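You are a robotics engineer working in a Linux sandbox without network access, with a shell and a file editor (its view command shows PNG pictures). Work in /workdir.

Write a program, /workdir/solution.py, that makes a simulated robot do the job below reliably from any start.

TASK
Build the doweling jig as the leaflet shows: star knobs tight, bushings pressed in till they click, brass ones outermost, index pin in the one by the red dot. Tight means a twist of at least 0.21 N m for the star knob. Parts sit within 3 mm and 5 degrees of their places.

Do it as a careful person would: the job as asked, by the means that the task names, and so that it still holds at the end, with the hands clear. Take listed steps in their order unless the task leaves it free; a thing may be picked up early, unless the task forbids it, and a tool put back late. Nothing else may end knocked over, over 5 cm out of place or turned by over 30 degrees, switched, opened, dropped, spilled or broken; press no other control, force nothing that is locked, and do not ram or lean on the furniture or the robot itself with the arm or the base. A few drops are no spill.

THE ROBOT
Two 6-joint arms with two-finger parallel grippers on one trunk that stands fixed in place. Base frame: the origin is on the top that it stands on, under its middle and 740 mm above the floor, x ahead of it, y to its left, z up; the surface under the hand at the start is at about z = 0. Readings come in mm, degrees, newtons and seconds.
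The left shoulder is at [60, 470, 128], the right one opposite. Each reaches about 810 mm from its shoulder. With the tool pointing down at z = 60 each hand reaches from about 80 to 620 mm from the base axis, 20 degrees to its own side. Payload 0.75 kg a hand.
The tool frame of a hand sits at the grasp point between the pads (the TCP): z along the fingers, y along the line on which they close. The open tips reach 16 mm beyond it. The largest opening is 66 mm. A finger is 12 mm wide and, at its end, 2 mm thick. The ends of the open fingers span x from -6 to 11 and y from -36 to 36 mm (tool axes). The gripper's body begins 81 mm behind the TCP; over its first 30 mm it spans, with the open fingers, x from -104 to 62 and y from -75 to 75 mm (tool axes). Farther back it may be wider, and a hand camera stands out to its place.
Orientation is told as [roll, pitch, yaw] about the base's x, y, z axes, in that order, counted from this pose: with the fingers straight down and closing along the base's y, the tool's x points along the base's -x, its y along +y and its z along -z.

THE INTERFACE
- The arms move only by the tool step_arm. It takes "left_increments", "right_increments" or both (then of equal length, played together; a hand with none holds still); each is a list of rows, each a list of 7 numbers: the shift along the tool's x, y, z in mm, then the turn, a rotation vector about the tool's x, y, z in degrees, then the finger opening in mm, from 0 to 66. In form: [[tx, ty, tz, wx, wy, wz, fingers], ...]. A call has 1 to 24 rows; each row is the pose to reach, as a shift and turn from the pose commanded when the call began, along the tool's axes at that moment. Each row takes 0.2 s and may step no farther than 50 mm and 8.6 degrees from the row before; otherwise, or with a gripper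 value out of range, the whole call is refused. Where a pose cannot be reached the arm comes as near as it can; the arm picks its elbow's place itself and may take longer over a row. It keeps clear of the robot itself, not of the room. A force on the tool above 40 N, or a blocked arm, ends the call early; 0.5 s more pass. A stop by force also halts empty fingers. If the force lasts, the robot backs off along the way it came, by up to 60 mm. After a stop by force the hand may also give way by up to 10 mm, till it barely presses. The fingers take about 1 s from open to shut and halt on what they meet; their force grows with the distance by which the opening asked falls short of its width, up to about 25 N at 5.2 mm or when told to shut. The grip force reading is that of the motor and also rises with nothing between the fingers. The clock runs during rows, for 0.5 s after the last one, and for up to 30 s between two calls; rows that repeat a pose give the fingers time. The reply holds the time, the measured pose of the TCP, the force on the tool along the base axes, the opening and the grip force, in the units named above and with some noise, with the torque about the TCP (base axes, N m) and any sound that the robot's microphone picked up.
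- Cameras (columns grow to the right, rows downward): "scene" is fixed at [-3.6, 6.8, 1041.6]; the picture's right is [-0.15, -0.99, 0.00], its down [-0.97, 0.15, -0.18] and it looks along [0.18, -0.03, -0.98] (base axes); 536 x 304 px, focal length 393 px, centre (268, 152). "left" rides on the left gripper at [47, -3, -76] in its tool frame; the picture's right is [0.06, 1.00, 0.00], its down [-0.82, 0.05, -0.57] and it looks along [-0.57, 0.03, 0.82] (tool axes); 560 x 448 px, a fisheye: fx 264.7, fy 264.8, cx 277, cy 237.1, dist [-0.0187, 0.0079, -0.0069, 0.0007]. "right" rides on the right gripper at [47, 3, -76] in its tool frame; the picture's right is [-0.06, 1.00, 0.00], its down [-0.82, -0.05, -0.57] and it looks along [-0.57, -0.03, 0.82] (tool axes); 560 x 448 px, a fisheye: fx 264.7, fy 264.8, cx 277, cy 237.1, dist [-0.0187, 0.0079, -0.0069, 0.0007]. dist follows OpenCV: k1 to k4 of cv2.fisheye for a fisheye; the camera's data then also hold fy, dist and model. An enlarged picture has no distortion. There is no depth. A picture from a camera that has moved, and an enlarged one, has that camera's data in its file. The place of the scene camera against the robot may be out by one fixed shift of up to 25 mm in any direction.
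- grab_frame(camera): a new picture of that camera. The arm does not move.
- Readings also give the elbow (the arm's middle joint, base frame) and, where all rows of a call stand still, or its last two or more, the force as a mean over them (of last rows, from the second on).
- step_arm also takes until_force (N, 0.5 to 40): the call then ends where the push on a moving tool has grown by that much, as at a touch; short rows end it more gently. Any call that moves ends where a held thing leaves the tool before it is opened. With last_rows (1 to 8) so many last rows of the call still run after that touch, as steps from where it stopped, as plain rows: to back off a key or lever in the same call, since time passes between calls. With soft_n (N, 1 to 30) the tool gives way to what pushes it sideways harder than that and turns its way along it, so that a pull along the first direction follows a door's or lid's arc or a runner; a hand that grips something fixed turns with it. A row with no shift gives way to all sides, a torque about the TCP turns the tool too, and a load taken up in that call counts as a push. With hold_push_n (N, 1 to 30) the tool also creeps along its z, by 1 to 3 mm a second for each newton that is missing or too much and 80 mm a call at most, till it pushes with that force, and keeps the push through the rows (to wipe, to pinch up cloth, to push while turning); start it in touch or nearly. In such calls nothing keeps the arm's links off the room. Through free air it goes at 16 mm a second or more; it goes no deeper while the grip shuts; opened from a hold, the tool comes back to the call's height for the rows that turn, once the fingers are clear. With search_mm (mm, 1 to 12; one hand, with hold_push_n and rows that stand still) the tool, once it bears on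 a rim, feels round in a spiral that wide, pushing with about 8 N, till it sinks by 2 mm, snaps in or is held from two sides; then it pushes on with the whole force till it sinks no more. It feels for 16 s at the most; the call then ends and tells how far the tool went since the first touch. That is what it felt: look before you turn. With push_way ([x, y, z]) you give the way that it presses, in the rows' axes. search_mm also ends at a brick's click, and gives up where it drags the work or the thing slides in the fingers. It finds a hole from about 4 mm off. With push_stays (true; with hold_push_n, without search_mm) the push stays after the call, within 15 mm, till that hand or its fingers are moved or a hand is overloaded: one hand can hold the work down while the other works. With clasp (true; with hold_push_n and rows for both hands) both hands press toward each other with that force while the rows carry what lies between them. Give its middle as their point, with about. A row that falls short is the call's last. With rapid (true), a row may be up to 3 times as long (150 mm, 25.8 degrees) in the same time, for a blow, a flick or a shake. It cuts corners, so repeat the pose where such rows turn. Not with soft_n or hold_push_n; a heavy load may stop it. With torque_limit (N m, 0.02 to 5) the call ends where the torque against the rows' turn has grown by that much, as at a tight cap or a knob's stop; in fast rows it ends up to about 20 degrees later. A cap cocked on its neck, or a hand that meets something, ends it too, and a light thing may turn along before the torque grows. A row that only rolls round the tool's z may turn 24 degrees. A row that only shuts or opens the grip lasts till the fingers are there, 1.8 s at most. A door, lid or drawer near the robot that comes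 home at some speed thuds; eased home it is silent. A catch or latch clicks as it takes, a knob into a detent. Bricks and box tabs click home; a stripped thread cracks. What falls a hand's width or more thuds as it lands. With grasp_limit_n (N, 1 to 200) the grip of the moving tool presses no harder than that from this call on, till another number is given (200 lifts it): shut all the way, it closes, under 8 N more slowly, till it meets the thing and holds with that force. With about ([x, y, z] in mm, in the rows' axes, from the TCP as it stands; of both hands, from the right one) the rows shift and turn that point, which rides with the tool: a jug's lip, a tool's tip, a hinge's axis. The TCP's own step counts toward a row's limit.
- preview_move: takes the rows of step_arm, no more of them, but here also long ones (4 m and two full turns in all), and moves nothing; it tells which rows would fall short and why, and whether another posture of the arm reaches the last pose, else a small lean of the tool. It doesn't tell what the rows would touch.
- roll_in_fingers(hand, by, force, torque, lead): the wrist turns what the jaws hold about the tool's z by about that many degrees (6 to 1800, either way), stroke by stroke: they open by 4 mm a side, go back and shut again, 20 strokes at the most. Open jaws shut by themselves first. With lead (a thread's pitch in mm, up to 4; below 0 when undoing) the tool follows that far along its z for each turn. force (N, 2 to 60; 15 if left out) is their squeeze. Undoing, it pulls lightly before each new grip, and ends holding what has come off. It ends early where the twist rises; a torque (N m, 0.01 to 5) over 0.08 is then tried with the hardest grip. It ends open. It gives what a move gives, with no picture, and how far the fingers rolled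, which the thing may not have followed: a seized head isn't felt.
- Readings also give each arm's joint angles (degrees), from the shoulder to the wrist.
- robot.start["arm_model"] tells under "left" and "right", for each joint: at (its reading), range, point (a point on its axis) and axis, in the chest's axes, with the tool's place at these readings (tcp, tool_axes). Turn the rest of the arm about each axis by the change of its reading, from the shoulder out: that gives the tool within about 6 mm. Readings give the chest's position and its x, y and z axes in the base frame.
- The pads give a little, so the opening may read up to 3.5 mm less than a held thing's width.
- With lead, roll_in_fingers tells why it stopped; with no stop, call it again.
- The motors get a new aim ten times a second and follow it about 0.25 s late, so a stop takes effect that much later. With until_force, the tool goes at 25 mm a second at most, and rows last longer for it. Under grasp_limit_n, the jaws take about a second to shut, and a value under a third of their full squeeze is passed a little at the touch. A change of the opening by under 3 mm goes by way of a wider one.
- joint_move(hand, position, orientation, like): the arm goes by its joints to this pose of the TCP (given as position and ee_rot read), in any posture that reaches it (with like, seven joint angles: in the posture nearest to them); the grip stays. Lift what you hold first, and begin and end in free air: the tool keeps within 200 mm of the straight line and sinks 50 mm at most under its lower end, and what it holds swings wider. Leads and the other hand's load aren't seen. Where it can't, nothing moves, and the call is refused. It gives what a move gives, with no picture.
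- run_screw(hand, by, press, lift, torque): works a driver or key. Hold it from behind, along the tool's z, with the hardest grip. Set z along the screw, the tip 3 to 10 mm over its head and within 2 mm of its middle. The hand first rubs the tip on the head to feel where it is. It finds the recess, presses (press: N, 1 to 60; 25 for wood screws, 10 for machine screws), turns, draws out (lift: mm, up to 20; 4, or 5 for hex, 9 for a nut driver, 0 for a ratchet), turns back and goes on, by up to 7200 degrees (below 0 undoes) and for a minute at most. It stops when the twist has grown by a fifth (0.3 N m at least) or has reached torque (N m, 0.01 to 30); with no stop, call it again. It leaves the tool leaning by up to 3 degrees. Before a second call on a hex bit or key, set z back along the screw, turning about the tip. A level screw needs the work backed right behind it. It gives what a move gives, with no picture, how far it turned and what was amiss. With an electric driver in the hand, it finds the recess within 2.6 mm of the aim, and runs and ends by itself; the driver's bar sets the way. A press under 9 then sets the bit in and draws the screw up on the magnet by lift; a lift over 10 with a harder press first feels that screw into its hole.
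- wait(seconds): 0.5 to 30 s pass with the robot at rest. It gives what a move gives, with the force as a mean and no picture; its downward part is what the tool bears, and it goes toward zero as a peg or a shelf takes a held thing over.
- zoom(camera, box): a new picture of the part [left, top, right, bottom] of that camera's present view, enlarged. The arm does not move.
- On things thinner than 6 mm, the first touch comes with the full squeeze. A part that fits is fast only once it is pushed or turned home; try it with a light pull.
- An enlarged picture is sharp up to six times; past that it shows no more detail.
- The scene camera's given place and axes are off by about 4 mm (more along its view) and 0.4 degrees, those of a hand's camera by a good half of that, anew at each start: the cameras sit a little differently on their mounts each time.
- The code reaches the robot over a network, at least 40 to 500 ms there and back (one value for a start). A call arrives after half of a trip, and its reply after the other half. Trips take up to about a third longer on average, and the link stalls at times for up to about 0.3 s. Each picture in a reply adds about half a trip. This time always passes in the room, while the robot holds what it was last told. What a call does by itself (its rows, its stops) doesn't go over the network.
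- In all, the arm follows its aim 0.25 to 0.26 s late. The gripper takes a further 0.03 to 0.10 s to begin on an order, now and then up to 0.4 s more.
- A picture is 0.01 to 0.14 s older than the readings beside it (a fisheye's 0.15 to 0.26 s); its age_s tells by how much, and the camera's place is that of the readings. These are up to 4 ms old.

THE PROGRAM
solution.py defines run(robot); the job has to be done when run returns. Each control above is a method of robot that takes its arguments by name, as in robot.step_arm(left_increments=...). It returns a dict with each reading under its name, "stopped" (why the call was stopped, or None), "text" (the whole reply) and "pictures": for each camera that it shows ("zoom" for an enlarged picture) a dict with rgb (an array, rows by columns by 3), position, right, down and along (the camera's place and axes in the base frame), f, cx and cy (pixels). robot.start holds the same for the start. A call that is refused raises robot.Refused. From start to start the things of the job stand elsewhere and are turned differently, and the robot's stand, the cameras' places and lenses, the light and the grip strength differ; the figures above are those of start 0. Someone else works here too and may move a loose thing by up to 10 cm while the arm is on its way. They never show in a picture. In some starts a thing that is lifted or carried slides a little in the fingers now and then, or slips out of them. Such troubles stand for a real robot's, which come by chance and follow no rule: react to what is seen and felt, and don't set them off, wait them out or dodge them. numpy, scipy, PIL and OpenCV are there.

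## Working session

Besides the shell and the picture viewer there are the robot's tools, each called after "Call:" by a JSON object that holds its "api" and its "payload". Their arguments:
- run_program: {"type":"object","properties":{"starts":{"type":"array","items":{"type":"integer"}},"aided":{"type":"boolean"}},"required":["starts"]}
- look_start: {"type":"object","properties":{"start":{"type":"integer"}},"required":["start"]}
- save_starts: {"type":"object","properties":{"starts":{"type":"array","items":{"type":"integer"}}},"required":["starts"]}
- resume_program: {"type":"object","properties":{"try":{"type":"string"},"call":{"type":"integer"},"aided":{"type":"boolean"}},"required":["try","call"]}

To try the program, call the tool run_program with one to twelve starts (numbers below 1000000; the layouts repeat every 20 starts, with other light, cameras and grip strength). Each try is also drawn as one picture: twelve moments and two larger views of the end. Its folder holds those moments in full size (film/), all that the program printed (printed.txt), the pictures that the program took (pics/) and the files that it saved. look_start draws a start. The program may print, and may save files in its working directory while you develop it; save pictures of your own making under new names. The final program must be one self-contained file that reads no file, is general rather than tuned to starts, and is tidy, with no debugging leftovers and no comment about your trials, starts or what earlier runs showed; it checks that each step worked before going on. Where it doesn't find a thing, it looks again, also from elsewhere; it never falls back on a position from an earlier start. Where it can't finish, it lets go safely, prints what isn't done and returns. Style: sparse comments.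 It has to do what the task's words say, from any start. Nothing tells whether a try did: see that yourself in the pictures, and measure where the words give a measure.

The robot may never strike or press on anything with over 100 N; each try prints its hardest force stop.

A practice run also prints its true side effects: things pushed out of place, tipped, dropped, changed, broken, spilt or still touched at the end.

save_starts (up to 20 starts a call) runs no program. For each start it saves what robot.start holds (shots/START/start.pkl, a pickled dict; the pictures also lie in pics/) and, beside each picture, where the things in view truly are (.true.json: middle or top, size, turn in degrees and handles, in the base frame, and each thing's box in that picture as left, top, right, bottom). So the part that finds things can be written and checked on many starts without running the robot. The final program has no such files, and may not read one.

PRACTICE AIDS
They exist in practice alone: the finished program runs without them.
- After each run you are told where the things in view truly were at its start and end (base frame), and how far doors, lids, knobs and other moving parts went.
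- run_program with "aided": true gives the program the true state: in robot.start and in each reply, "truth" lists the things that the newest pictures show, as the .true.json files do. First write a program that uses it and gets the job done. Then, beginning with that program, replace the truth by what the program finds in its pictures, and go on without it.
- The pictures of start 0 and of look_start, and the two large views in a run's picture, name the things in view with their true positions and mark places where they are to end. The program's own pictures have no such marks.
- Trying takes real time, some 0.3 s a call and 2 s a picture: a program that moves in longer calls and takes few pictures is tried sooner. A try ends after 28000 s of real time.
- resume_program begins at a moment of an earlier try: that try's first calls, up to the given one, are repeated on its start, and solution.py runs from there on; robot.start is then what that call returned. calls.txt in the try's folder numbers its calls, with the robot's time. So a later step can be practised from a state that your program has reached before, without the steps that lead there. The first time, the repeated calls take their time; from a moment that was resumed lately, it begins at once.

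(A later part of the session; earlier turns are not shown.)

```bash
cd /workdir; ls; wc -l src/*.py; cat src/a_*.py src/e_*.py
```

```text
an_aim.py
batch.py
build.py
calib1.py
cq.py
cqr.py
data.py
det1.py
det2.py
det3.py
dev.py
devtail.py
dims.py
e1.py
e2.py
e3.py
e4.py
e5.py
e6.py
e7.py
e8.py
e9.py
ed.py
ev.py
exp1.py
exp2.py
exp3.py
exp4.py
exp5.py
exp6.py
exp7.py
exphelp.py
fing.py
fitdev.py
geo.py
jl.py
kin.py
lag.py
lag2.py
lag3.py
lag4.py
lags.pkl
lint.py
mosaic.py
off.py
pics
pnp.pkl
pnp_all.py
replay.py
runs
shots
slides.py
solution.py
src
src_018
src_021
src_024
src_029
src_v1
st.py
start0
stops.py
t1.py
t2.py
t3.py
tile.py
tq.py
tq2.py
view
wide.pkl
wide.py
x_aim.py
x_drop.py
x_miss.py
x_reach.py
x_slip.py
   105 src/a_geom.py
   286 src/b_shapes.py
   182 src/c_view.py
   139 src/d_belief.py
   270 src/e_arm.py
    98 src/f_cell.py
   101 src/g_search.py
   108 src/h_move.py
   275 src/i_find.py
   524 src/j_job.py
  2088 total
"""Builds the doweling jig: plate, washers, star knobs, bushings, index pin."""
from contextlib import suppress
from dataclasses import dataclass
from itertools import pairwise, product

import cv2
import numpy as np
from scipy import ndimage
from scipy.spatial.transform import Rotation

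UP = np.array([0.0, 0.0, 1.0])
TOOL_DOWN = np.diag([-1.0, 1.0, -1.0])
DEG = np.pi / 180


# ---------------------------------------------------------------- poses

def pose(p=(0, 0, 0), R=None):
    T = np.eye(4)
    T[:3, 3] = p
    if R is not None:
        T[:3, :3] = R
    return T


def inv(T):
    return pose(-T[:3, :3].T @ T[:3, 3], T[:3, :3].T)


def apply(T, X):
    return np.asarray(X, float) @ T[:3, :3].T + T[:3, 3]


def turn(v):
    return cv2.Rodrigues(np.asarray(v, float))[0]


def turn_of(R):
    return Rotation.from_matrix(R).as_rotvec()


def yawed(deg):
    return turn([0, 0, deg * DEG])


def yaw_of(T):
    return np.arctan2(T[1, 0], T[0, 0]) / DEG


def tilt_of(T):
    return np.arccos(np.clip(T[2, 2], -1, 1)) / DEG


def flat(x, y, z, yaw=0.0):
    return pose([x, y, z], yawed(yaw))


def raised(T, mm):
    return pose([0, 0, mm]) @ T


def nudge(d):
    return pose(d[:3], turn(d[3:]))


def gap(A, B):
    """The shift and turn that lead from A to B, in A's axes."""
    D = inv(A) @ B
    return np.r_[D[:3, 3], turn_of(D[:3, :3])]


def wrap(deg, period=360):
    return (deg + period / 2) % period - period / 2


def unit(v):
    v = np.asarray(v, float)
    return v / np.maximum(np.linalg.norm(v, axis=-1, keepdims=True), 1e-12)


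def skew(v):
    return np.array([[0, -v[2], v[1]], [v[2], 0, -v[0]], [-v[1], v[0], 0.0]])


def align(a, b):
    """The least turn that takes direction a to direction b."""
    axis = np.cross(unit(a), unit(b))
    return turn(unit(axis) * np.arctan2(np.linalg.norm(axis), unit(a) @ unit(b)))


def apart(A, B):
    return np.linalg.norm((A - B)[:2, 3])


def differ(A, B, mm, deg):
    shift, angle = np.linalg.norm(gap(A, B).reshape(2, 3), axis=1)
    return shift > mm or angle > deg * DEG


def lack(value, least):
    return np.maximum(least - np.asarray(value), 0)


def ball(p, r):
    return np.asarray(p) + r * np.vstack([np.eye(3), -np.eye(3)])


# ---------------------------------------------------------------- arms

JOINTS = [0, 1, 3, 4, 5, 6]
SHOULDER, WRIST, ROLL = np.array([[0, 1, 0, 0, 0, 0], [0, 0, 0, 1, 1, 1], [0, 0, 0, 0, 0, 1]])
SHAKE = np.array([3.5, -3.5, 3.5, -3.5, 2.5, -1.5, 0.8, -0.4, 0]) * DEG
UPPER_ARM, FOREARM, HAND = 305.9, 300.0, 199.8
JOINT_STIFFNESS = np.array([8.0, 8.0, 8.0, 3.0, 3.0, 3.0]) / DEG
SCATTER = np.diag(np.array([0.18, 0.45, 0.4, 0.15, 0.27, 0.25]) * DEG) ** 2


class Trouble(Exception):
    """A step that did not go as it should."""


def facing(p, heading):
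    return pose(p, yawed(heading) @ TOOL_DOWN)


def lean_and_heading(T):
    lean = align(-UP, T[:3, 2])
    return turn_of(lean), yaw_of(lean.T @ T[:3, :3] @ TOOL_DOWN)


class Arm:
    """One arm: where its tool truly is, and moves that allow for the joints' friction."""

    def __init__(self, cell, side):
        self.cell, self.belief, self.side = cell, cell.belief, side
        start = cell.robot.start
        model = start["arm_model"][side]
        chest = pose(start["chest position"], np.array(start["chest axes"]).T)
        self.zero = np.array(model["at"])[JOINTS] * DEG
        self.range = np.array(model["range"])[JOINTS] * DEG
        self.points = apply(chest, np.array(model["point"])[JOINTS])
        self.axes = unit(np.array(model["axis"])[JOINTS] @ chest[:3, :3].T)
        U, _, Vt = np.linalg.svd(np.array(model["tool_axes"]).T)
        self.tip = chest @ pose(model["tcp"], U @ Vt)
        self.shoulder = self.points[1]
        self.fisheye = View(start["pictures"][side])
        self.mount = inv(self.stated(start)) @ self.fisheye.stated
        knuckles = np.vstack([self.fisheye.rgb[280:330, u:u + 40].reshape(-1, 3) for u in (20, 500)]).mean(0) + 1
        self.white = knuckles / knuckles.mean()
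        self.belief.set((side, "base"), pose(self.shoulder), doubt([8, 6, 3], [0.4, 0.4, 0.01]))
        self.belief.set((side, "joints"), np.zeros(6), np.diag(np.array([1, 0.5, 0.5, 2.7, 2.7, 2.7]) * DEG) ** 2)
        self.belief.set((side, "mount"), self.mount, doubt([2, 2, 3], 0.3))
        self.belief.set((side, "flex"), np.eye(4), doubt(0.4, 0.08))
        self.q, self.anchor, self.asked = self.zero, self.zero, OPEN
        self.held, self.parked, self.missed = None, False, []
        self.read(start)
        self.forget_command()

    def chain(self, q):
        """The tool's pose for these joint angles, and its Jacobian in the tool's axes."""
        T, points, axes = np.eye(4), [], []
        for p, a, angle in zip(self.points, self.axes, q - self.zero):
            points.append(apply(T, p))
            axes.append(T[:3, :3] @ a)
            R = turn(a * angle)
            T = T @ pose(p - R @ p, R)
        T, axes = T @ self.tip, np.array(axes)
        return T, np.hstack([np.cross(axes, T[:3, 3] - points) @ T[:3, :3], axes @ T[:3, :3]]).T

    def solve(self, T, q):
        for _ in range(25):
            now, J = self.chain(q)
            step = np.linalg.solve(J, gap(now, T))
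            q = q + step * min(1, 0.3 / max(abs(step).max(), 1e-9))
            if abs(step).max() < 1e-4:
                return q
        raise Trouble(f"the {self.side} arm cannot reach {T[:3, 3].round()}")

    def stated(self, reply):
        R = Rotation.from_euler("xyz", reply[self.side + "_ee_rot"], degrees=True).as_matrix()
        return pose(reply[self.side + "_position"], R @ TOOL_DOWN)

    def read(self, reply):
        stated = self.stated(reply)
        self.opening = reply[self.side + "_gripper_width"]
        self.force = np.array(reply[self.side + "_contact_force"])
        self.twist = abs(reply[self.side + "_moment"] @ stated[:3, 2])
        way = gap(self.chain(self.q)[0], stated)
        kept = np.exp(-np.linalg.norm(way[:3]) / 250 - np.linalg.norm(way[3:]) / (80 * DEG))
        self.belief.fade((self.side, "flex"), kept, doubt(0.4, 0.08))
        self.belief.set((self.side, "noise"), np.eye(4), doubt(0.12, 0.05))
        self.q = self.solve(stated, np.array(reply[self.side + "_joint angles"])[JOINTS] * DEG)

    def frame(self, q=None):
        belief, side = self.belief, self.side
        T, J = self.chain((self.q if q is None else q) + belief.value[side, "joints"])
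        links = Frame(pose(-self.shoulder) @ T, J @ belief.pick((side, "joints")))
        return belief.frame((side, "base")) @ links @ belief.frame((side, "flex")) @ belief.frame((side, "noise"))

    @property
    def T(self):
        return self.frame().T

    def camera(self, q=None):
        return self.frame(q) @ self.belief.frame((self.side, "mount"))

    def shown(self, T, X):
        """The share of the points that the hand's camera would show with the tool at T."""
        X, eye = apply(inv(T), X), self.mount[:3, 3]
        shown = self.fisheye.shows(self.fisheye.project(apply(inv(self.mount), X)), 12)
        if self.held:
            shown &= ~Group([(self.held.shape, self.held.local)]).hides(eye, X, -2)
        return (shown & ~behind_fingers(eye, X, self.opening if self.held else OPEN)).mean()

    def joints_for(self, T, near):
        value, side = self.belief.value, self.side
        links = pose(self.shoulder) @ inv(value[side, "base"]) @ T @ inv(value[side, "flex"])
        return self.solve(links, near + value[side, "joints"]) - value[side, "joints"]

    def dead_band(self, q):
        """The middle and half the width of the range in which each joint's command leaves it stuck."""
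        reach = np.linalg.norm((self.chain(q)[0][:3, 3] - self.shoulder)[:2])
        load = reach / 500 * bool(self.held and self.held.kind.big)
        low = -np.array([0.12, np.clip(reach / 232 - 0.12, 0.75, 2.3) + 0.4 * load, 0.92, 0.1, 0.14 + 0.15 * load, 0.17])
        high = np.array([0.12, -0.17 - 0.27 * load, -0.04, 0.1, 0.14 + 0.1 * load, 0.17])
        return (high + low) / 2 * DEG, (high - low) / 2 * DEG

    def forget_command(self):
        self.command = self.q + self.dead_band(self.q)[0]
        self.vague = np.diag(np.array([0.2, 0.4, 0.4, 0.2, 0.4, 1.0]) * DEG) ** 2

    def send(self, rows, command, options):
        """Rows count from the robot's last command, which is known only by how the joints followed."""
        self.asked = rows[-1][6]
        reply = self.cell.call("step_arm", **{self.side + "_increments": np.array(rows).tolist()}, **options)
        (A, before), (B, after) = self.chain(self.command), self.chain(command)
        carry = np.linalg.solve(after, adjoint(inv(B) @ A) @ before)
        self.command, self.vague = command, carry @ self.vague @ carry.T + (0.01 * DEG) ** 2 * np.eye(6)
        if reply["stopped"] or "out of reach" in reply["text"]:
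            self.forget_command()
        return reply

    def bearing(self, p):
        return np.arctan2(p[1] - self.shoulder[1], p[0] - self.shoulder[0]) / DEG

    def roll(self, T):
        return wrap(lean_and_heading(T)[1] - self.bearing(T[:3, 3]))

    def posture(self, T):
        """The elbow's place, the wrist's distance from the shoulder, and the wrist's bend and roll."""
        wrist = apply(T, [0, 0, -HAND]) - self.shoulder
        far = np.linalg.norm(wrist)
        rise = np.arcsin(wrist[2] / far) + np.arccos(min((UPPER_ARM ** 2 + far ** 2 - FOREARM ** 2) / (2 * UPPER_ARM * far), 1))
        elbow = UPPER_ARM * (np.cos(rise) * unit(wrist * [1, 1, 0]) + np.sin(rise) * UP)
        x, y, z = unit(wrist - elbow) @ T[:3, :3]
        return elbow + self.shoulder, far, np.arccos(z) / DEG, np.arctan2(y, -x) / DEG

    def slack(self, T):
        """How far the pose keeps from the limits of the arm, and the elbow from the wall."""
        elbow, far, bend, _ = self.posture(T)
        return min(596 - far, far - 150, 3 * (120 - bend), 3 * (bend - 15), elbow[1] - self.cell.wall - 62)

    def eased(self, T):
        """T, leant toward or away from the shoulder as far as these limits ask."""
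        axis = np.cross(unit((T[:3, 3] - self.shoulder) * [1, 1, 0]), UP)
        leant = (pose(T[:3, 3], turn(axis * deg * DEG) @ T[:3, :3]) for deg in sorted(range(-45, 46), key=abs))
        return next((other for other in leant if self.slack(other) >= 0), T)

    def line(self, A, B, step=15.0):
        """Poses from A to B that turn the way the wrist can."""
        a, b = (np.r_[T[:3, 3], lean_and_heading(T)[0] / DEG, self.bearing(T[:3, 3]) + self.roll(T)] for T in (A, B))
        n = int(max(np.linalg.norm((b - a)[:3]), 3 * np.linalg.norm((b - a)[3:])) / step) + 2
        return [pose(x[:3], turn(x[3:6] * DEG) @ yawed(x[6]) @ TOOL_DOWN) for x in np.linspace(a, b, n)]

    def play(self, joints, opening=None, then=None, push=0.0, touching=False, rest=1, driven=True, **options):
        """One call through these joint angles, after which the fingers may go to `then`. `push` (N) bears down
        without bending the wrist away. Joints that are `driven` are led by as much as their friction asks."""
        self.asked = self.asked if opening is None else opening
        joints, origin, aims, way = np.array([self.q, *joints]), inv(self.chain(self.command)[0]), [], np.zeros(6)
        for k, q in enumerate(joints[1:], 1):
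            change = q - joints[k - 1]
            change = np.where(abs(change) > 0.04 * DEG, change, joints[-1] - joints[k - 1])
            way = np.where(abs(change) > 0.06 * DEG, np.sign(change), way) * driven
            (T, J), (middle, half) = self.chain(q), self.dead_band(q)
            bear = J[:3].T @ -T[2, :3] * push / 1000 / JOINT_STIFFNESS
            lag = middle + half * np.where(way, way, np.sign(bear) * (abs(bear) > 0.05 * DEG))
            aims.append(gap(np.eye(4), origin @ self.chain(q + lag + bear)[0]) / ([1] * 3 + [DEG] * 3))
        rows = [np.zeros(6)]
        for aim in aims + aims[-1:] * rest:
            step = aim - rows[-1]
            rows.append(rows[-1] + step / max(1, np.linalg.norm(step[:3]) / 49, np.linalg.norm(step[3:]) / 8.5))
        openings = [self.asked] * len(aims) + [self.asked if then is None else then] * rest
        reply = self.send(np.c_[rows[1:], openings], q + lag + bear, options)
        moved = (way != 0) & (np.ptp(joints, axis=0) > 0.4 * DEG)
        if moved.any() and not (touching or push or reply["stopped"]):
            gain = self.vague[:, moved] @ np.linalg.inv((self.vague + SCATTER)[moved][:, moved])
            self.command = self.command + gain @ (self.q + lag - self.command)[moved]
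            self.vague = self.vague - gain @ self.vague[moved]
        return reply

    def follow(self, path, pace=36.0, **options):
        """Along a path at `pace` mm a row at the most, easing in and out."""
        steps = np.array([gap(A, B) for A, B in zip(path, path[1:])])
        rows = np.maximum(np.linalg.norm(steps[:, :3], axis=1) / pace, np.linalg.norm(steps[:, 3:], axis=1) / (7 * DEG))
        marks = np.r_[0, np.cumsum(rows + 1e-9)]
        calls = int(marks[-1] / 19.5) + 1
        for begin in np.arange(calls) * marks[-1] / calls:
            n = int(np.ceil(marks[-1] / calls + min(2, 2 * marks[-1])))
            speed = np.minimum(1, np.minimum(np.arange(1, n + 1), np.arange(n, 0, -1)) / 3)
            joints = [self.q]
            for x in np.interp(begin + np.cumsum(speed) / speed.sum() * marks[-1] / calls, marks, range(len(path))):
                i = min(int(x), len(steps) - 1)
                joints.append(self.joints_for(path[i] @ nudge(steps[i] * (x - i)), joints[-1]))
            reply = self.play(joints[1:], **options)
            if reply["stopped"]:
                raise Trouble(f"the {self.side} arm {reply['stopped']}")

    def go(self, T, pace=36.0, **options):
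        self.follow(self.line(self.T, T), pace, **options)

    def rise(self, mm, pace=12.0, **options):
        self.go(self.eased(raised(self.T, mm)), pace, **options)

    def short_of(self, T, mm):
        """The pose from which the shoulder alone lowers the tool onto T."""
        axis = np.cross(UP, unit((T[:3, 3] - self.shoulder) * [1, 1, 0]))
        R = turn(-axis * mm / np.linalg.norm((T[:3, 3] - self.shoulder)[:2]))
        return pose(self.shoulder - R @ self.shoulder, R) @ T

    def to_go(self, T, tip):
        """The turns of shoulder and wrist that bring a point of the tool to where it lies at T."""
        joints = [1, 3, 4, 5]
        J = (adjoint(pose(-np.asarray(tip, float))) @ self.chain(self.q)[1])[[0, 1, 2, 5]][:, joints]
        change = np.zeros(6)
        change[joints] = np.linalg.solve(J, gap(self.T @ pose(tip), T @ pose(tip))[[0, 1, 2, 5]])
        return change

    def aim(self, T, tip, mm=0.35, deg=3.0):
        """Sets the wrist so that the shoulder alone leads to T. A shake of the last joint keeps the others from sticking."""
        for ease in np.linspace(1, 2.5, 6):
            change = self.to_go(T, tip) * WRIST
            if np.linalg.norm(change[3:5]) * (HAND + tip[2]) < ease * mm and abs(change[5]) < ease * deg * DEG:
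                return
            q = self.q + change
            self.play([q + ROLL * angle for angle in SHAKE], touching=True, driven=False)
            self.command = self.command + self.q - q

    def dip(self, T, tip, **options):
        change = self.to_go(T, tip) * SHOULDER
        n = int(abs(change[1]) / (0.25 * DEG)) + 1
        return self.play([self.q + change * k / n for k in range(1, n + 1)][-20:], **options)

    def wiggle(self, T, tip, mm, push):
        """Feels round T in a spiral, bearing down and twisting the held part to and fro by a millimetre."""
        twist = min(SHAKE[0], 1 / np.linalg.norm(apply(self.held.local, self.held.shape.cloud())[:, :2], axis=1).max())
        spiral = [self.to_go(pose(mm * min(k / 14, 1) * yawed(k * 45)[0]) @ T, tip) + ROLL * twist * (-1) ** k for k in range(1, 22)]
        self.play([self.q + change * WRIST for change in spiral + [self.to_go(T, tip)]], push=push)

    def spin(self, deg, rate=24.0, lead=0.0, then=None, **options):
        """Rolls the last joint alone, clockwise as seen from above."""
        rows = [[0, 0, lead * share, 0, 0, deg * share, self.asked]
                for share in np.linspace(0, 1, int(np.ceil(abs(deg) / rate)) + 1)[1:]]
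        command = self.command + ROLL * deg * DEG * self.chain(self.q)[1][5, 5]
        command = self.solve(self.chain(command)[0] @ pose([0, 0, lead]), command)
        return self.send(rows + rows[-1:] + [[*rows[-1][:6], then]] * 2 * (then is not None), command, options)

    def hover(self, **options):
        """Back to the anchor with all joints but the last. While that one turns, the others hardly stick."""
        self.play([np.r_[self.anchor[:5], self.q[5]]], driven=False, **options)

    def fingers(self, opening):
        self.play([self.q], then=opening, rest=2)

    def grips(self, kind):
        return -3.5 < self.opening - kind.width < 4.5
```

```bash
cd /workdir; cat src/j_*.py
```

```text
# ---------------------------------------------------------------- the job

TRIES = 8
TIGHT, WIDE, STROKE = 0.35, 54.0, 299.0
FULL_TURN = 360 * (KNOB.entry - 0.5) / PITCH
FINGERTIP = np.array([0, 0, TIP_Z])
PLAY = {PLATE: doubt([0.3, 0.3, 0.2], [0.2, 0.1, 0.15]), WASHER: doubt(0.3, 0.5), KNOB: doubt([0.3, 0.3, 1], [0.5, 0.5, 15]),
        BUSHING: doubt([0.15, 0.15, 0.5], 0.5), PIN: doubt([0.2, 0.2, 1.5], 0.7)}


class Job(Finder):
    """The steps of the leaflet."""

    def __init__(self, robot):
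        super().__init__(robot)
        self.plate.seat = pose([0, -STUD_Y, PLATE_H])
        for washer, knob, x in zip(self.washers, self.knobs, (STUD_X, -STUD_X)):
            washer.seat = pose([x, 0, PLATE_H + WASHER.height])
            knob.seat = raised(washer.seat, KNOB.height)
        for bushing, x in zip(self.steel + self.brass, STEEL_X + BRASS_X):
            bushing.seat = self.plate.seat @ pose([x, SEAT_Y, HEAD_H])
        self.pin.seat = raised(min(self.brass, key=lambda bushing: abs(bushing.seat[0, 3] - DOT_X)).seat, PIN_STANDS)

    def free_map(self, skip):
        """How far each spot of the bench lies from what stands on it."""
        taken = self.clutter | np.any([self.room(grid(BENCH_X, BENCH_Y, z), skip) < 2 for z in (6, 18, 35)], 0)
        return 4 * ndimage.distance_transform_edt(~taken)

    def choose_site(self):
        """A pose for the fence where both hands reach the studs and the knobs can be turned."""
        sites = [flat(x, y, FENCE_H, deg) for x, y, deg in product(range(170, 340, 8), range(-104, 105, 8), range(0, 360, 10))]
        sites = np.array([self.fence.T, self.fence.T @ flat(0, 0, 0, 180)] + sites)
        outline = [(x, y, 0) for x in np.linspace(-130, 130, 14) for y in (-40, -11, 18)]
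        X = np.array([(STUD_X, 0, 0), (-STUD_X, 0, 0)] + outline) @ sites[:, :3, :3].transpose(0, 2, 1) + sites[:, None, :3, 3]
        cells = [(X[..., 0] - BENCH_X[0]) / 4, (X[..., 1] - BENCH_Y[0]) / 4]
        low = ndimage.map_coordinates(self.free_map([self.fence]), cells, order=1).min(1)
        high = self.room(X[:, :2] + [0, 0, 135]).min(1)
        left, right = (np.linalg.norm((X - arm.shoulder)[..., :2], axis=2) for arm in self.arms)
        costs = (2 * lack(low, 28) + 40 * lack(low, 10) + 0.7 * lack(high, 140) + 10 * lack(high, 105)
                 + lack(540, right[:, :2].max(1)) + 10 * lack(564, right[:, :2].max(1)) + 0.1 * right[:, 2:].mean(1)
                 + 0.5 * lack(555, left[:, :2].max(1)) + 10 * lack(600, left[:, :2].max(1)))
        costs[:2] -= 15
        k = costs.argmin()
        print("   site", k, sites[k][:2, 3], round(yaw_of(sites[k])), "cost %.0f low %.0f high %.0f left %.0f right %.0f" % (costs[k], low[k], high[k], left[k, :2].max(), right[k, :2].max()))
        return sites[k]

    def free_spot(self, part, arms):
        """A pose on the bench where these arms can put the part down and take it up again at ease."""
        X = grid(BENCH_X, BENCH_Y, 0)
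        reach = np.array([np.linalg.norm((X - arm.shoulder)[..., :2], axis=2) for arm in arms])
        need = np.linalg.norm(part.shape.cloud()[:, :2], axis=1).max() + 35
        costs = (5 * lack(self.free_map([part]), need) + lack(self.room(X + [0, 0, 120], [part]), 140)
                 + (lack(reach, 290) + lack(480, reach) + 5 * lack(560, reach)).sum(0)
                 + 5 * lack(450, abs(X[..., 1])) + 0.05 * np.linalg.norm(X - part.T[:3, 3], axis=2))
        return flat(*X.reshape(-1, 3)[costs.argmin(), :2], part.kind.height, yaw_of(part.T))

    def stopover(self, arm, part, target):
        """Where an arm should put a part for it to be taken on to the target, if need be by the other arm."""
        alone = self.best_turn(arm, part, part.kind.grip(0), target)[0] < UNFIT
        return self.free_spot(part, [arm] if alone else self.arms)

    # ---- taking up and putting down

    def fetch(self, part, target):
        """The arm that holds the part in a way that serves for the target. That may take a stop on the bench."""
        if part.held:
            arm = part.parent
            if part.kind.suits(part.local) and self.best_turn(arm, part, part.local, target)[0] < UNFIT:
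                return arm
            self.put_down(arm, self.stopover(arm, part, target))
        self.locate(part)
        if self.best_grasp(part, target, part.kind.lean) is None:
            spot = self.stopover(self.nearest_arm(part.T[:3, 3]), part, target)
            self.put_down(self.take(part, spot, max(LEANS)), spot)
        arm = self.take(part, target, part.kind.lean)
        if not part.kind.suits(part.local):
            raise Trouble(f"the {part.name} sits badly in the fingers")
        return arm

    def seize(self, part, target, lean):
        kind, grasp = part.kind, self.best_grasp(part, target, lean)
        if grasp is None:
            part.lose()
            raise Trouble(f"no hand can take the {part.name} to its place")
        arm, grip = grasp
        if not kind.big:
            deg = np.arctan2(-grip[1, 0], grip[1, 1]) / DEG
            deg -= wrap(deg, kind.period) if kind.period else 0
            part.turn(deg)
            grip = grip @ flat(0, 0, 0, deg)

        def goal(mm=0.0):
            return raised(part.T @ inv(grip), mm)
        planned = goal()
        self.travel(arm, goal(kind.depth + 20), kind.opening)
        if part.parent in (self.block, self.fence):
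            self.sight(arm, self.jig if part.parent is self.fence else self.block)
        view = self.sight(arm, part)
        if part is self.plate:
            self.face_plate(view)
        if differ(planned, goal(), 15, 15):
            raise Trouble(f"the {part.name} lies otherwise than it seemed")
        over = arm.eased(goal(kind.depth + 6))
        arm.follow(arm.line(arm.T, over) + arm.line(over, arm.short_of(goal(), 5))[1:], 12)
        arm.aim(goal(), FINGERTIP, 0.6)
        for _ in range(2):
            if arm.T[2, 3] > goal(1)[2, 3]:
                arm.dip(goal(), FINGERTIP, touching=True)
        miss = gap(goal(), arm.T)
        if np.linalg.norm(miss[:2]) > 4 or miss[2] < -4:
            raise Trouble(f"the fingers did not get round the {part.name}")
        arm.fingers(0)
        if not arm.grips(kind):
            arm.fingers(kind.opening)
            part.lose()
            raise Trouble(f"the fingers missed the {part.name}")
        part.hand_to(arm, doubt([0.7, 0.7 + abs(miss[1]), 0.7], [1, 2, 2]))
        arm.held = part
        return arm

    def take(self, part, target, lean):
        arm, part.fast = self.seize(part, target, lean), False
        arm.rise(part.kind.draw + 6, 8, rest=2)
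        self.check_grip(arm)
        return arm

    def check_grip(self, arm, around=()):
        """Measures how the held part lies between the fingers."""
        part = arm.held
        part.loosen([0.15, 0.1, 0.15], [0.2, 0.5, 0.2])
        view = self.picture(arm, None if part.kind.big else np.vstack([*(ball(p, 5) for p in part.cloud()), *around]))
        if not arm.grips(part.kind) or not (self.match(view, part, SLID, 0.7) or self.match(view, part, 6 * SLID)):
            self.shed(arm)
            raise Trouble(f"the {part.name} has slipped in the fingers")
        return view

    def shed(self, arm):
        """Frees the hand of its part, however that lies between the fingers."""
        part = arm.held
        if arm.grips(part.kind):
            p = self.free_spot(part, [arm])[:3, 3] + (TIP_Z - part.kind.depth) * UP
            low = arm.eased(facing(p, arm.bearing(p) + arm.roll(arm.T)))
            self.travel(arm, raised(low, 45))
            arm.go(low, 5, touching=True)
        self.let_go(arm)
        part.lose()

    def let_go(self, arm):
        part = arm.held
        part.hand_to(None, doubt([1, 1, 2], 1))
        arm.held = None
        arm.fingers(part.kind.opening)

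    def put_down(self, arm, target):
        part = arm.held
        deg = self.best_turn(arm, part, part.local, target)[1]

        def goal(mm):
            return raised(target @ flat(0, 0, 0, deg) @ inv(part.local), mm)
        self.travel(arm, goal(45))
        self.check_grip(arm)
        low = part.kind.clearance(part.local)
        for mm, pace in ((low + 6, 8), (low - 2, 3)):
            arm.go(goal(mm), pace, touching=True)
            if arm.T[2, 3] > goal(mm + 6)[2, 3]:
                self.clutter |= self.footprint(part.kind, target)
                raise Trouble(f"something lies under the {part.name}")
        self.let_go(arm)
        part.rests()
        arm.rise(part.kind.depth + 25, rest=2)
        self.sight(arm, part)

    # ---- fitting

    def sight_studs(self, arm, over):
        """The held plate would hide the fence from above, so the studs are looked at from two places beside it."""
        shifts = product(range(-120, 121, 30), (-110, -80, 80, 110), (0, -40, -80))
        poses = [arm.eased(over @ pose(shift)) for shift in shifts]
        X = np.vstack([hand_cloud(OPEN), apply(arm.held.local, PLATE.shape.cloud())])
        ends = apply(self.fence.T, np.vstack([ball([x, 0, 0], 22) for x in (STUD_X, -STUD_X)]))
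        costs = 8 * lack(self.room(np.array([apply(T, X) for T in poses]), [arm.held]).min(1), 12)
        costs += [150 * (1 - arm.shown(T, ends)) + 0.3 * np.linalg.norm((T - over)[:3, 3]) + 3 * tilt_of(inv(over) @ T)
                  + 5 * lack(arm.slack(T), 0) for T in poses]
        for _ in range(2):
            best = poses[costs.argmin()]
            print("   stud view", (inv(over) @ best)[:3, 3], "shown %.2f cost %.0f" % (arm.shown(best, ends), costs.min()))
            self.travel(arm, best)
            self.sight(arm, self.fence)
            costs += [lack(apart(T, best), 40) for T in poses]

    def place(self, part):
        self.locate(self.jig)
        return self.fence.T @ part.seat

    def home(self, arm, mm=0.0):
        """The tool's pose that holds its part so high above the seat."""
        return raised(self.fence.T @ arm.held.seat @ inv(arm.held.local), mm)

    def height(self, arm):
        foot = apply(arm.held.local, [0, 0, -arm.held.kind.height])
        return (apply(arm.T, foot) - apply(self.home(arm), foot))[2]

    def seated(self, part, aside, above):
        """Whether a part that no hand holds sticks in its seat, give or take so many millimetres."""
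        self.locate(part)
        off = inv(self.place(part)) @ part.T
        if part.held or np.linalg.norm(off[:2, 3]) > aside or off[2, 3] > above or tilt_of(off) > 2 * aside:
            return False
        part.hand_to(self.fence, EXACT)
        return True

    def turn_seat(self, part):
        if not part.kind.big:
            part.seat = flat(*part.seat[:3, 3], yaw_of(inv(self.fence.T) @ part.T))

    def take_seated(self, part):
        """Takes hold of a part that must not be pulled, as it could lift the jig."""
        arm, part.fast = self.seize(part, self.place(part), part.kind.lean), True
        self.turn_seat(part)
        return arm

    def enter(self, arm, deg=None):
        """Lines the held part up with its seat, turned by `deg`, and starts it in."""
        part, kind = arm.held, arm.held.kind
        if deg is None:
            deg = self.best_turn(arm, part, part.local, self.place(part))[1]
        part.seat = part.seat @ flat(0, 0, 0, deg)

        def goal(mm=0.0):
            return self.home(arm, kind.entry + mm)

        def check(around=()):
            grip, view = part.local, self.check_grip(arm, around)
            if differ(grip, part.local, 5, 5) or not kind.suits(part.local):
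                raise Trouble(f"the {part.name} has slid in the fingers")
            return view
        if kind.big:
            self.sight_studs(arm, goal(24))
            self.travel(arm, arm.eased(goal(40)))
            check()
        else:
            self.travel(arm, arm.eased(goal(24)))
            self.sight(arm, self.jig)
        arm.go(arm.short_of(goal(), 7), 12, rest=2)
        self.match(check([ball(apply(self.place(part), [0, 0, -kind.height / 2]), 24)]), self.jig)
        foot = apply(part.local, [0, 0, -kind.height])
        if differ(arm.T, arm.short_of(goal(), 7), 4, 1.5 if kind.big else 3.5) or self.height(arm) < kind.entry + 2:
            arm.go(arm.short_of(goal(), 7), 6)
        arm.aim(goal(), foot, 0.45 if kind.big else 0.35, 0.2 if kind.big else 3)
        report(arm, goal(), foot, "aimed")
        arm.dip(goal(-3.5), foot, touching=True)
        report(arm, goal(), foot, "dipped")
        if kind is KNOB:
            check()
            if np.linalg.norm((apply(arm.T, foot) - apply(goal(), foot))[:2]) > 1.5:
                raise Trouble("the star knob missed its stud")
            return
        for mm in (1.0, 1.9):
            if self.height(arm) > kind.entry - 2.2:
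                arm.wiggle(goal(), foot, mm, 6 if kind.big else 3)
                report(arm, goal(), foot, "wiggled")
        if self.height(arm) > kind.entry - 2:
            self.fence.loosen([1, 1, 0], [0, 0, 0.5])
            raise Trouble(f"the {part.name} did not go in")

    def lower(self, arm):
        """Lowers a part that has started in, with a wiggle where it sticks. A small one slides the last bit by itself."""
        part, kind = arm.held, arm.held.kind
        foot, low = apply(part.local, [0, 0, -kind.height]), kind.clearance(part.local)
        low = low if kind.big else max(low + 0.5, kind.entry - 8)
        for mm in (0, 1.2, 2.2):
            if mm:
                self.check_grip(arm)
                if tilt_of(inv(self.place(part)) @ part.T) > 8:
                    break
                arm.wiggle(self.home(arm, low), foot, mm, 3)
            if kind.big:
                arm.go(self.home(arm, low - 1.2), 3.5, touching=True)
            else:
                arm.dip(self.home(arm, low), foot, touching=True)
            report(arm, self.home(arm, low), foot, "down")
            if self.height(arm) < low + (2.5 if kind.big else 3.5):
                return
        self.fence.loosen([2, 2, 0], [0, 0, 1])
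        raise Trouble(f"the {part.name} sticks")

    def leave(self, arm, mm=0.0):
        """Lets a part go in its seat, which it may still be `mm` short of."""
        part = arm.held
        self.turn_seat(part)
        self.let_go(arm)
        part.put(self.fence, raised(part.seat, mm / 2), PLAY[part.kind] + doubt([0, 0, mm / 2], 0))
        self.fence.loosen([1, 1, 0], [0, 0, 0.5])
        arm.rise(part.kind.depth + 18, 8, rest=2)

    def inspect(self, part):
        """Looks, if need be from a second place, whether a part that was let go sits in its seat."""
        arm = min(self.arms, key=lambda arm: np.linalg.norm((arm.T - part.T)[:3, 3]))
        for again in (np.linalg.norm((arm.T - part.T)[:3, 3]) > 60, True):
            if again:
                arm = self.nearest_arm(part.T[:3, 3])
                self.overlook(arm, part.cloud(), part.T[2, 3] + 75)
            if not part.kind.big:
                self.sight(arm, self.jig)
            if self.match(self.close_up(arm, part), part, NUDGED if part.kind.big else None, 0.75 if part.kind.big else 0.6):
                print("   height %.1f" % (part.local[2, 3] - part.seat[2, 3]))
                if self.seated(part, 4, 2.5):
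                    return
        part.lose()
        raise Trouble(f"the {part.name} does not sit in its place")

    def lay_fence(self):
        for part in (self.fence, self.pin, *self.knobs):
            self.locate(part)
        site = self.choose_site()
        if self.fence.parent or apart(site, self.fence.T) > 1 or abs(wrap(yaw_of(inv(site) @ self.fence.T), 180)) > 1:
            self.put_down(self.fetch(self.fence, site), site)
        if abs(yaw_of(inv(site) @ self.fence.T)) > 90:
            self.fence.turn(180)

    def fit_loose(self, part):
        """Fits a part that only has to be lowered into place."""
        if not self.seated(part, 4, 2.5):
            arm = self.fetch(part, self.place(part))
            self.enter(arm)
            self.lower(arm)
            self.leave(arm)
        self.inspect(part)

    def fit_plate(self, plate):
        """A plate that has fallen against the fence can be gripped only once the fence is out of the way."""
        self.locate(plate)
        if plate.parent is None and not self.seated(plate, 4, 2.5) and not self.best_grasp(plate, self.place(plate), PLATE.lean):
            self.lay_fence()
        self.fit_loose(plate)
        plate.company.append(self.fence)

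    def fit_washer(self, washer):
        self.fit_loose(washer)
        self.plate.company.append(washer)

    def sweep(self, arm):
        """The widest range of the wrist's roll in which the hand turns its knob freely."""
        p, rolls = self.place(arm.held)[:3, 3], np.arange(-160, 161, 10)
        X = np.array([apply(facing(p, arm.bearing(p) + roll), hand_cloud(WIDE)) for roll in rolls])
        runs, count = ndimage.label(self.room(X, [arm.held, *self.washers]).min(1) > 4)
        free = max((rolls[runs == k] for k in range(1, count + 1)), key=len, default=[0])
        if np.ptp(free) < 70:
            raise Trouble("there is no room to turn the knob")
        return free[0], free[-1]

    def lifts_jig(self, arm):
        """A light pull. The jig rises with a knob that has taken the thread, and so keeps its place in the picture."""
        span, low = np.arange(-40, 40, 0.4), arm.T
        X = apply(self.place(arm.held), grid(span, span, -KNOB.height - WASHER.height))
        before = self.picture(arm, ball(arm.held.T[:3, 3], 36))
        for mm in (5, 8, 11):
            if arm.T[2, 3] < low[2, 3] + 3:
                arm.dip(raised(low, mm), FINGERTIP, touching=True)
        after = self.picture(arm, ball(arm.held.T[:3, 3], 36))
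        kept, sunk = (apply(inv(arm.camera(view.q).T), X) for view in (before, after))
        hidden = self.screen(after, [self.plate, self.fence, *self.washers], -2)
        seen = self.plate.shape.distance(apply(inv(self.plate.T), X)) < 4
        for P in (kept, sunk):
            seen &= after.shows(after.project(P)) & ~hidden(P.reshape(-1, 3)).reshape(seen.shape)
        tones = before.sample(before.tones, before.project(kept))
        rose, stayed = (abs(after.sample(after.tones, after.project(P)) - tones)[seen].sum() for P in (kept, sunk))
        print("   pull %.1f rose %.2f stayed %.2f n %d" % (arm.T[2, 3] - low[2, 3], rose / seen.sum(), stayed / seen.sum(), seen.sum()))
        return rose < stayed

    def start_knob(self, arm, low, high):
        """Sets the held knob on its stud and gives it a first turn. Let go before it is fast, it would topple."""
        knob, p = arm.held, self.place(arm.held)[:3, 3]
        self.enter(arm, yaw_of(inv(self.place(knob)) @ facing(p, arm.bearing(p) + high - 4) @ knob.local))
        knob.turned = min(arm.roll(arm.T) - low, STROKE)
        arm.spin(knob.turned, 22, lead=knob.turned / 360 * PITCH)
        down = raised(arm.T, -0.5)
        if not self.lifts_jig(arm):
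            arm.spin(-knob.turned - 4, 22)
            raise Trouble("the star knob did not take the thread")
        arm.dip(down, FINGERTIP, touching=True)

    def fit_knob(self, knob):
        started = self.seated(knob, 12, KNOB.entry + 7)
        arm = self.take_seated(knob) if started else self.fetch(knob, self.place(knob))
        low, high = self.sweep(arm)
        if not started:
            self.start_knob(arm, low, high)
        knob.fast = True
        self.belief.loosen(self.fence, adjoint(knob.seat) @ doubt([1.5, 1.5, 0], [0, 0, 3]) @ adjoint(knob.seat).T)
        tight = self.tighten(arm, low, high)
        if not 0.8 <= knob.turned / FULL_TURN <= 1.6:
            self.unscrew(arm, low, high)
            raise Trouble("the star knob did not take the thread")
        self.leave(arm)
        if not tight:
            raise Trouble("the star knob is not yet tight")
        with suppress(Trouble):
            self.sight(arm, self.jig)

    def regrip(self, arm, deg):
        """Takes the knob anew, whole lobes farther round and at the height that its thread has led it to."""
        rise = lack(arm.held.turned / 360 * PITCH, KNOB.entry - 1) - self.height(arm)
        arm.anchor = arm.anchor + arm.to_go(raised(arm.T, 0.6 * rise), FINGERTIP) * SHOULDER
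        arm.hover(then=WIDE, rest=2)
        arm.spin(np.fix(deg / 60) * 60, then=0)
        print("   regrip", arm.T[:3, 3], "rise %.1f" % rise, arm.opening, "idle", round(arm.twist, 2), arm.force)
        if arm.opening < 0.75 * KNOB.width:
            raise Trouble("the fingers have lost the star knob")

    def tighten(self, arm, low, high):
        """Turns the held knob down in strokes. Near the end the hand slows and bears on it, or the jig would turn along."""
        knob, steps, bearing, arm.anchor = arm.held, 0, 0, arm.q
        while not (steps > 1 and arm.twist > TIGHT):
            roll, free = arm.roll(arm.T), FULL_TURN - 90 - knob.turned
            if knob.turned > 1.6 * FULL_TURN or steps > 16:
                return False
            push = 14 + steps // 4 * 3 if steps or free < 12 else 0
            if roll - low < 12:
                self.regrip(arm, roll - high - 5)
                bearing, steps = 0, min(steps, 1)
                continue
            if push != bearing:
                arm.hover(push=push)
                bearing = push
            if steps:
                arm.spin(3, 1.5)
                steps = steps + 1 if steps < 4 or arm.twist > 0.12 else 0
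                print("   step %.2f" % arm.twist, arm.force, arm.T[:3, 3])
            else:
                most, rate, limit = (110, 5, 0.07) if push else (min(free, STROKE), 22, 0.1)
                deg = min(roll - low, most)
                if arm.spin(deg, rate, lead=deg / 360 * PITCH, torque_limit=limit)["stopped"]:
                    steps, bearing = 1, 0
                print("   stroke", round(knob.turned + roll - arm.roll(arm.T)), arm.T[:3, 3], "twist %.2f" % arm.twist, arm.force)
            knob.turned += roll - arm.roll(arm.T)
        print("   tight after", round(knob.turned))
        return True

    def unscrew(self, arm, low, high):
        knob = arm.held
        knob.turned = min(knob.turned, FULL_TURN + 90)
        while knob.turned > -200:
            if high - arm.roll(arm.T) < 12:
                self.regrip(arm, arm.roll(arm.T) - low + 5)
            stroke = min(high - arm.roll(arm.T), STROKE)
            arm.spin(-stroke, 15, lead=-stroke / 360 * PITCH)
            knob.turned -= stroke
        knob.turned, knob.fast = 0.0, False

    def fit_bushing(self, bushing):
        pressed, clicks = bushing.fast, self.clicks
        if self.seated(bushing, 8, 7):
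            arm = self.take_seated(bushing)
        else:
            arm, pressed = self.fetch(bushing, self.place(bushing)), False
            self.enter(arm)
        bushing.fast = True
        for push in (0, 6, 12, 20):
            if self.clicks > clicks or not arm.grips(BUSHING):
                break
            with suppress(Trouble):
                arm.go(self.home(arm, 0 if push else 3), 2 if push else 3, push=push, touching=True)
            report(arm, self.home(arm), FINGERTIP, "push %d" % push)
        print("   click", self.clicks - clicks)
        if self.clicks == clicks and not (pressed and self.height(arm) < 1):
            raise Trouble(f"the {bushing.name} did not click")
        with suppress(Trouble):
            self.leave(arm)

    # ---- the whole

    def recover(self):
        """Notes what has left the fingers and takes the hands up."""
        self.call("wait", seconds=0.5)
        for arm in self.arms:
            if arm.held and arm.held.fast:
                self.leave(arm, 6)
            if arm.held and not arm.grips(arm.held.kind):
                self.shed(arm)
            if arm.T[2, 3] < 130:
                arm.rise(30, 8)

    def persist(self, step, *arguments):
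        for attempt in range(TRIES):
            try:
                if attempt:
                    self.recover()
                return step(*arguments)
            except Trouble as trouble:
                if attempt == TRIES - 1:
                    raise
                print(f"Trying again: {trouble}.")

    def withdraw(self):
        for arm in sorted(self.arms, key=lambda arm: arm.parked):
            for _ in range(3):
                with suppress(Trouble):
                    if arm.held:
                        self.recover()
                    if arm.held:
                        self.shed(arm)
                    self.park(arm)

    def steps(self):
        fitting = [(self.fit_plate, [self.plate]), (self.fit_washer, self.washers), (self.fit_knob, self.knobs),
                   (self.fit_bushing, self.steel + self.brass), (self.fit_loose, [self.pin])]
        return ([("looking round", self.survey), ("fence", self.lay_fence)]
                + [(part.name, fit, part) for fit, parts in fitting for part in parts])


def run(robot):
    job = Job(robot)
    steps = job.steps()
    try:
        while steps:
            job.persist(*steps[0][1:])
            steps.pop(0)
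        print("The jig is built.")
    except Trouble as trouble:
        print(f"Stopped: {trouble}. Not done: {', '.join(step[0] for step in steps)}.")
    job.withdraw()
```

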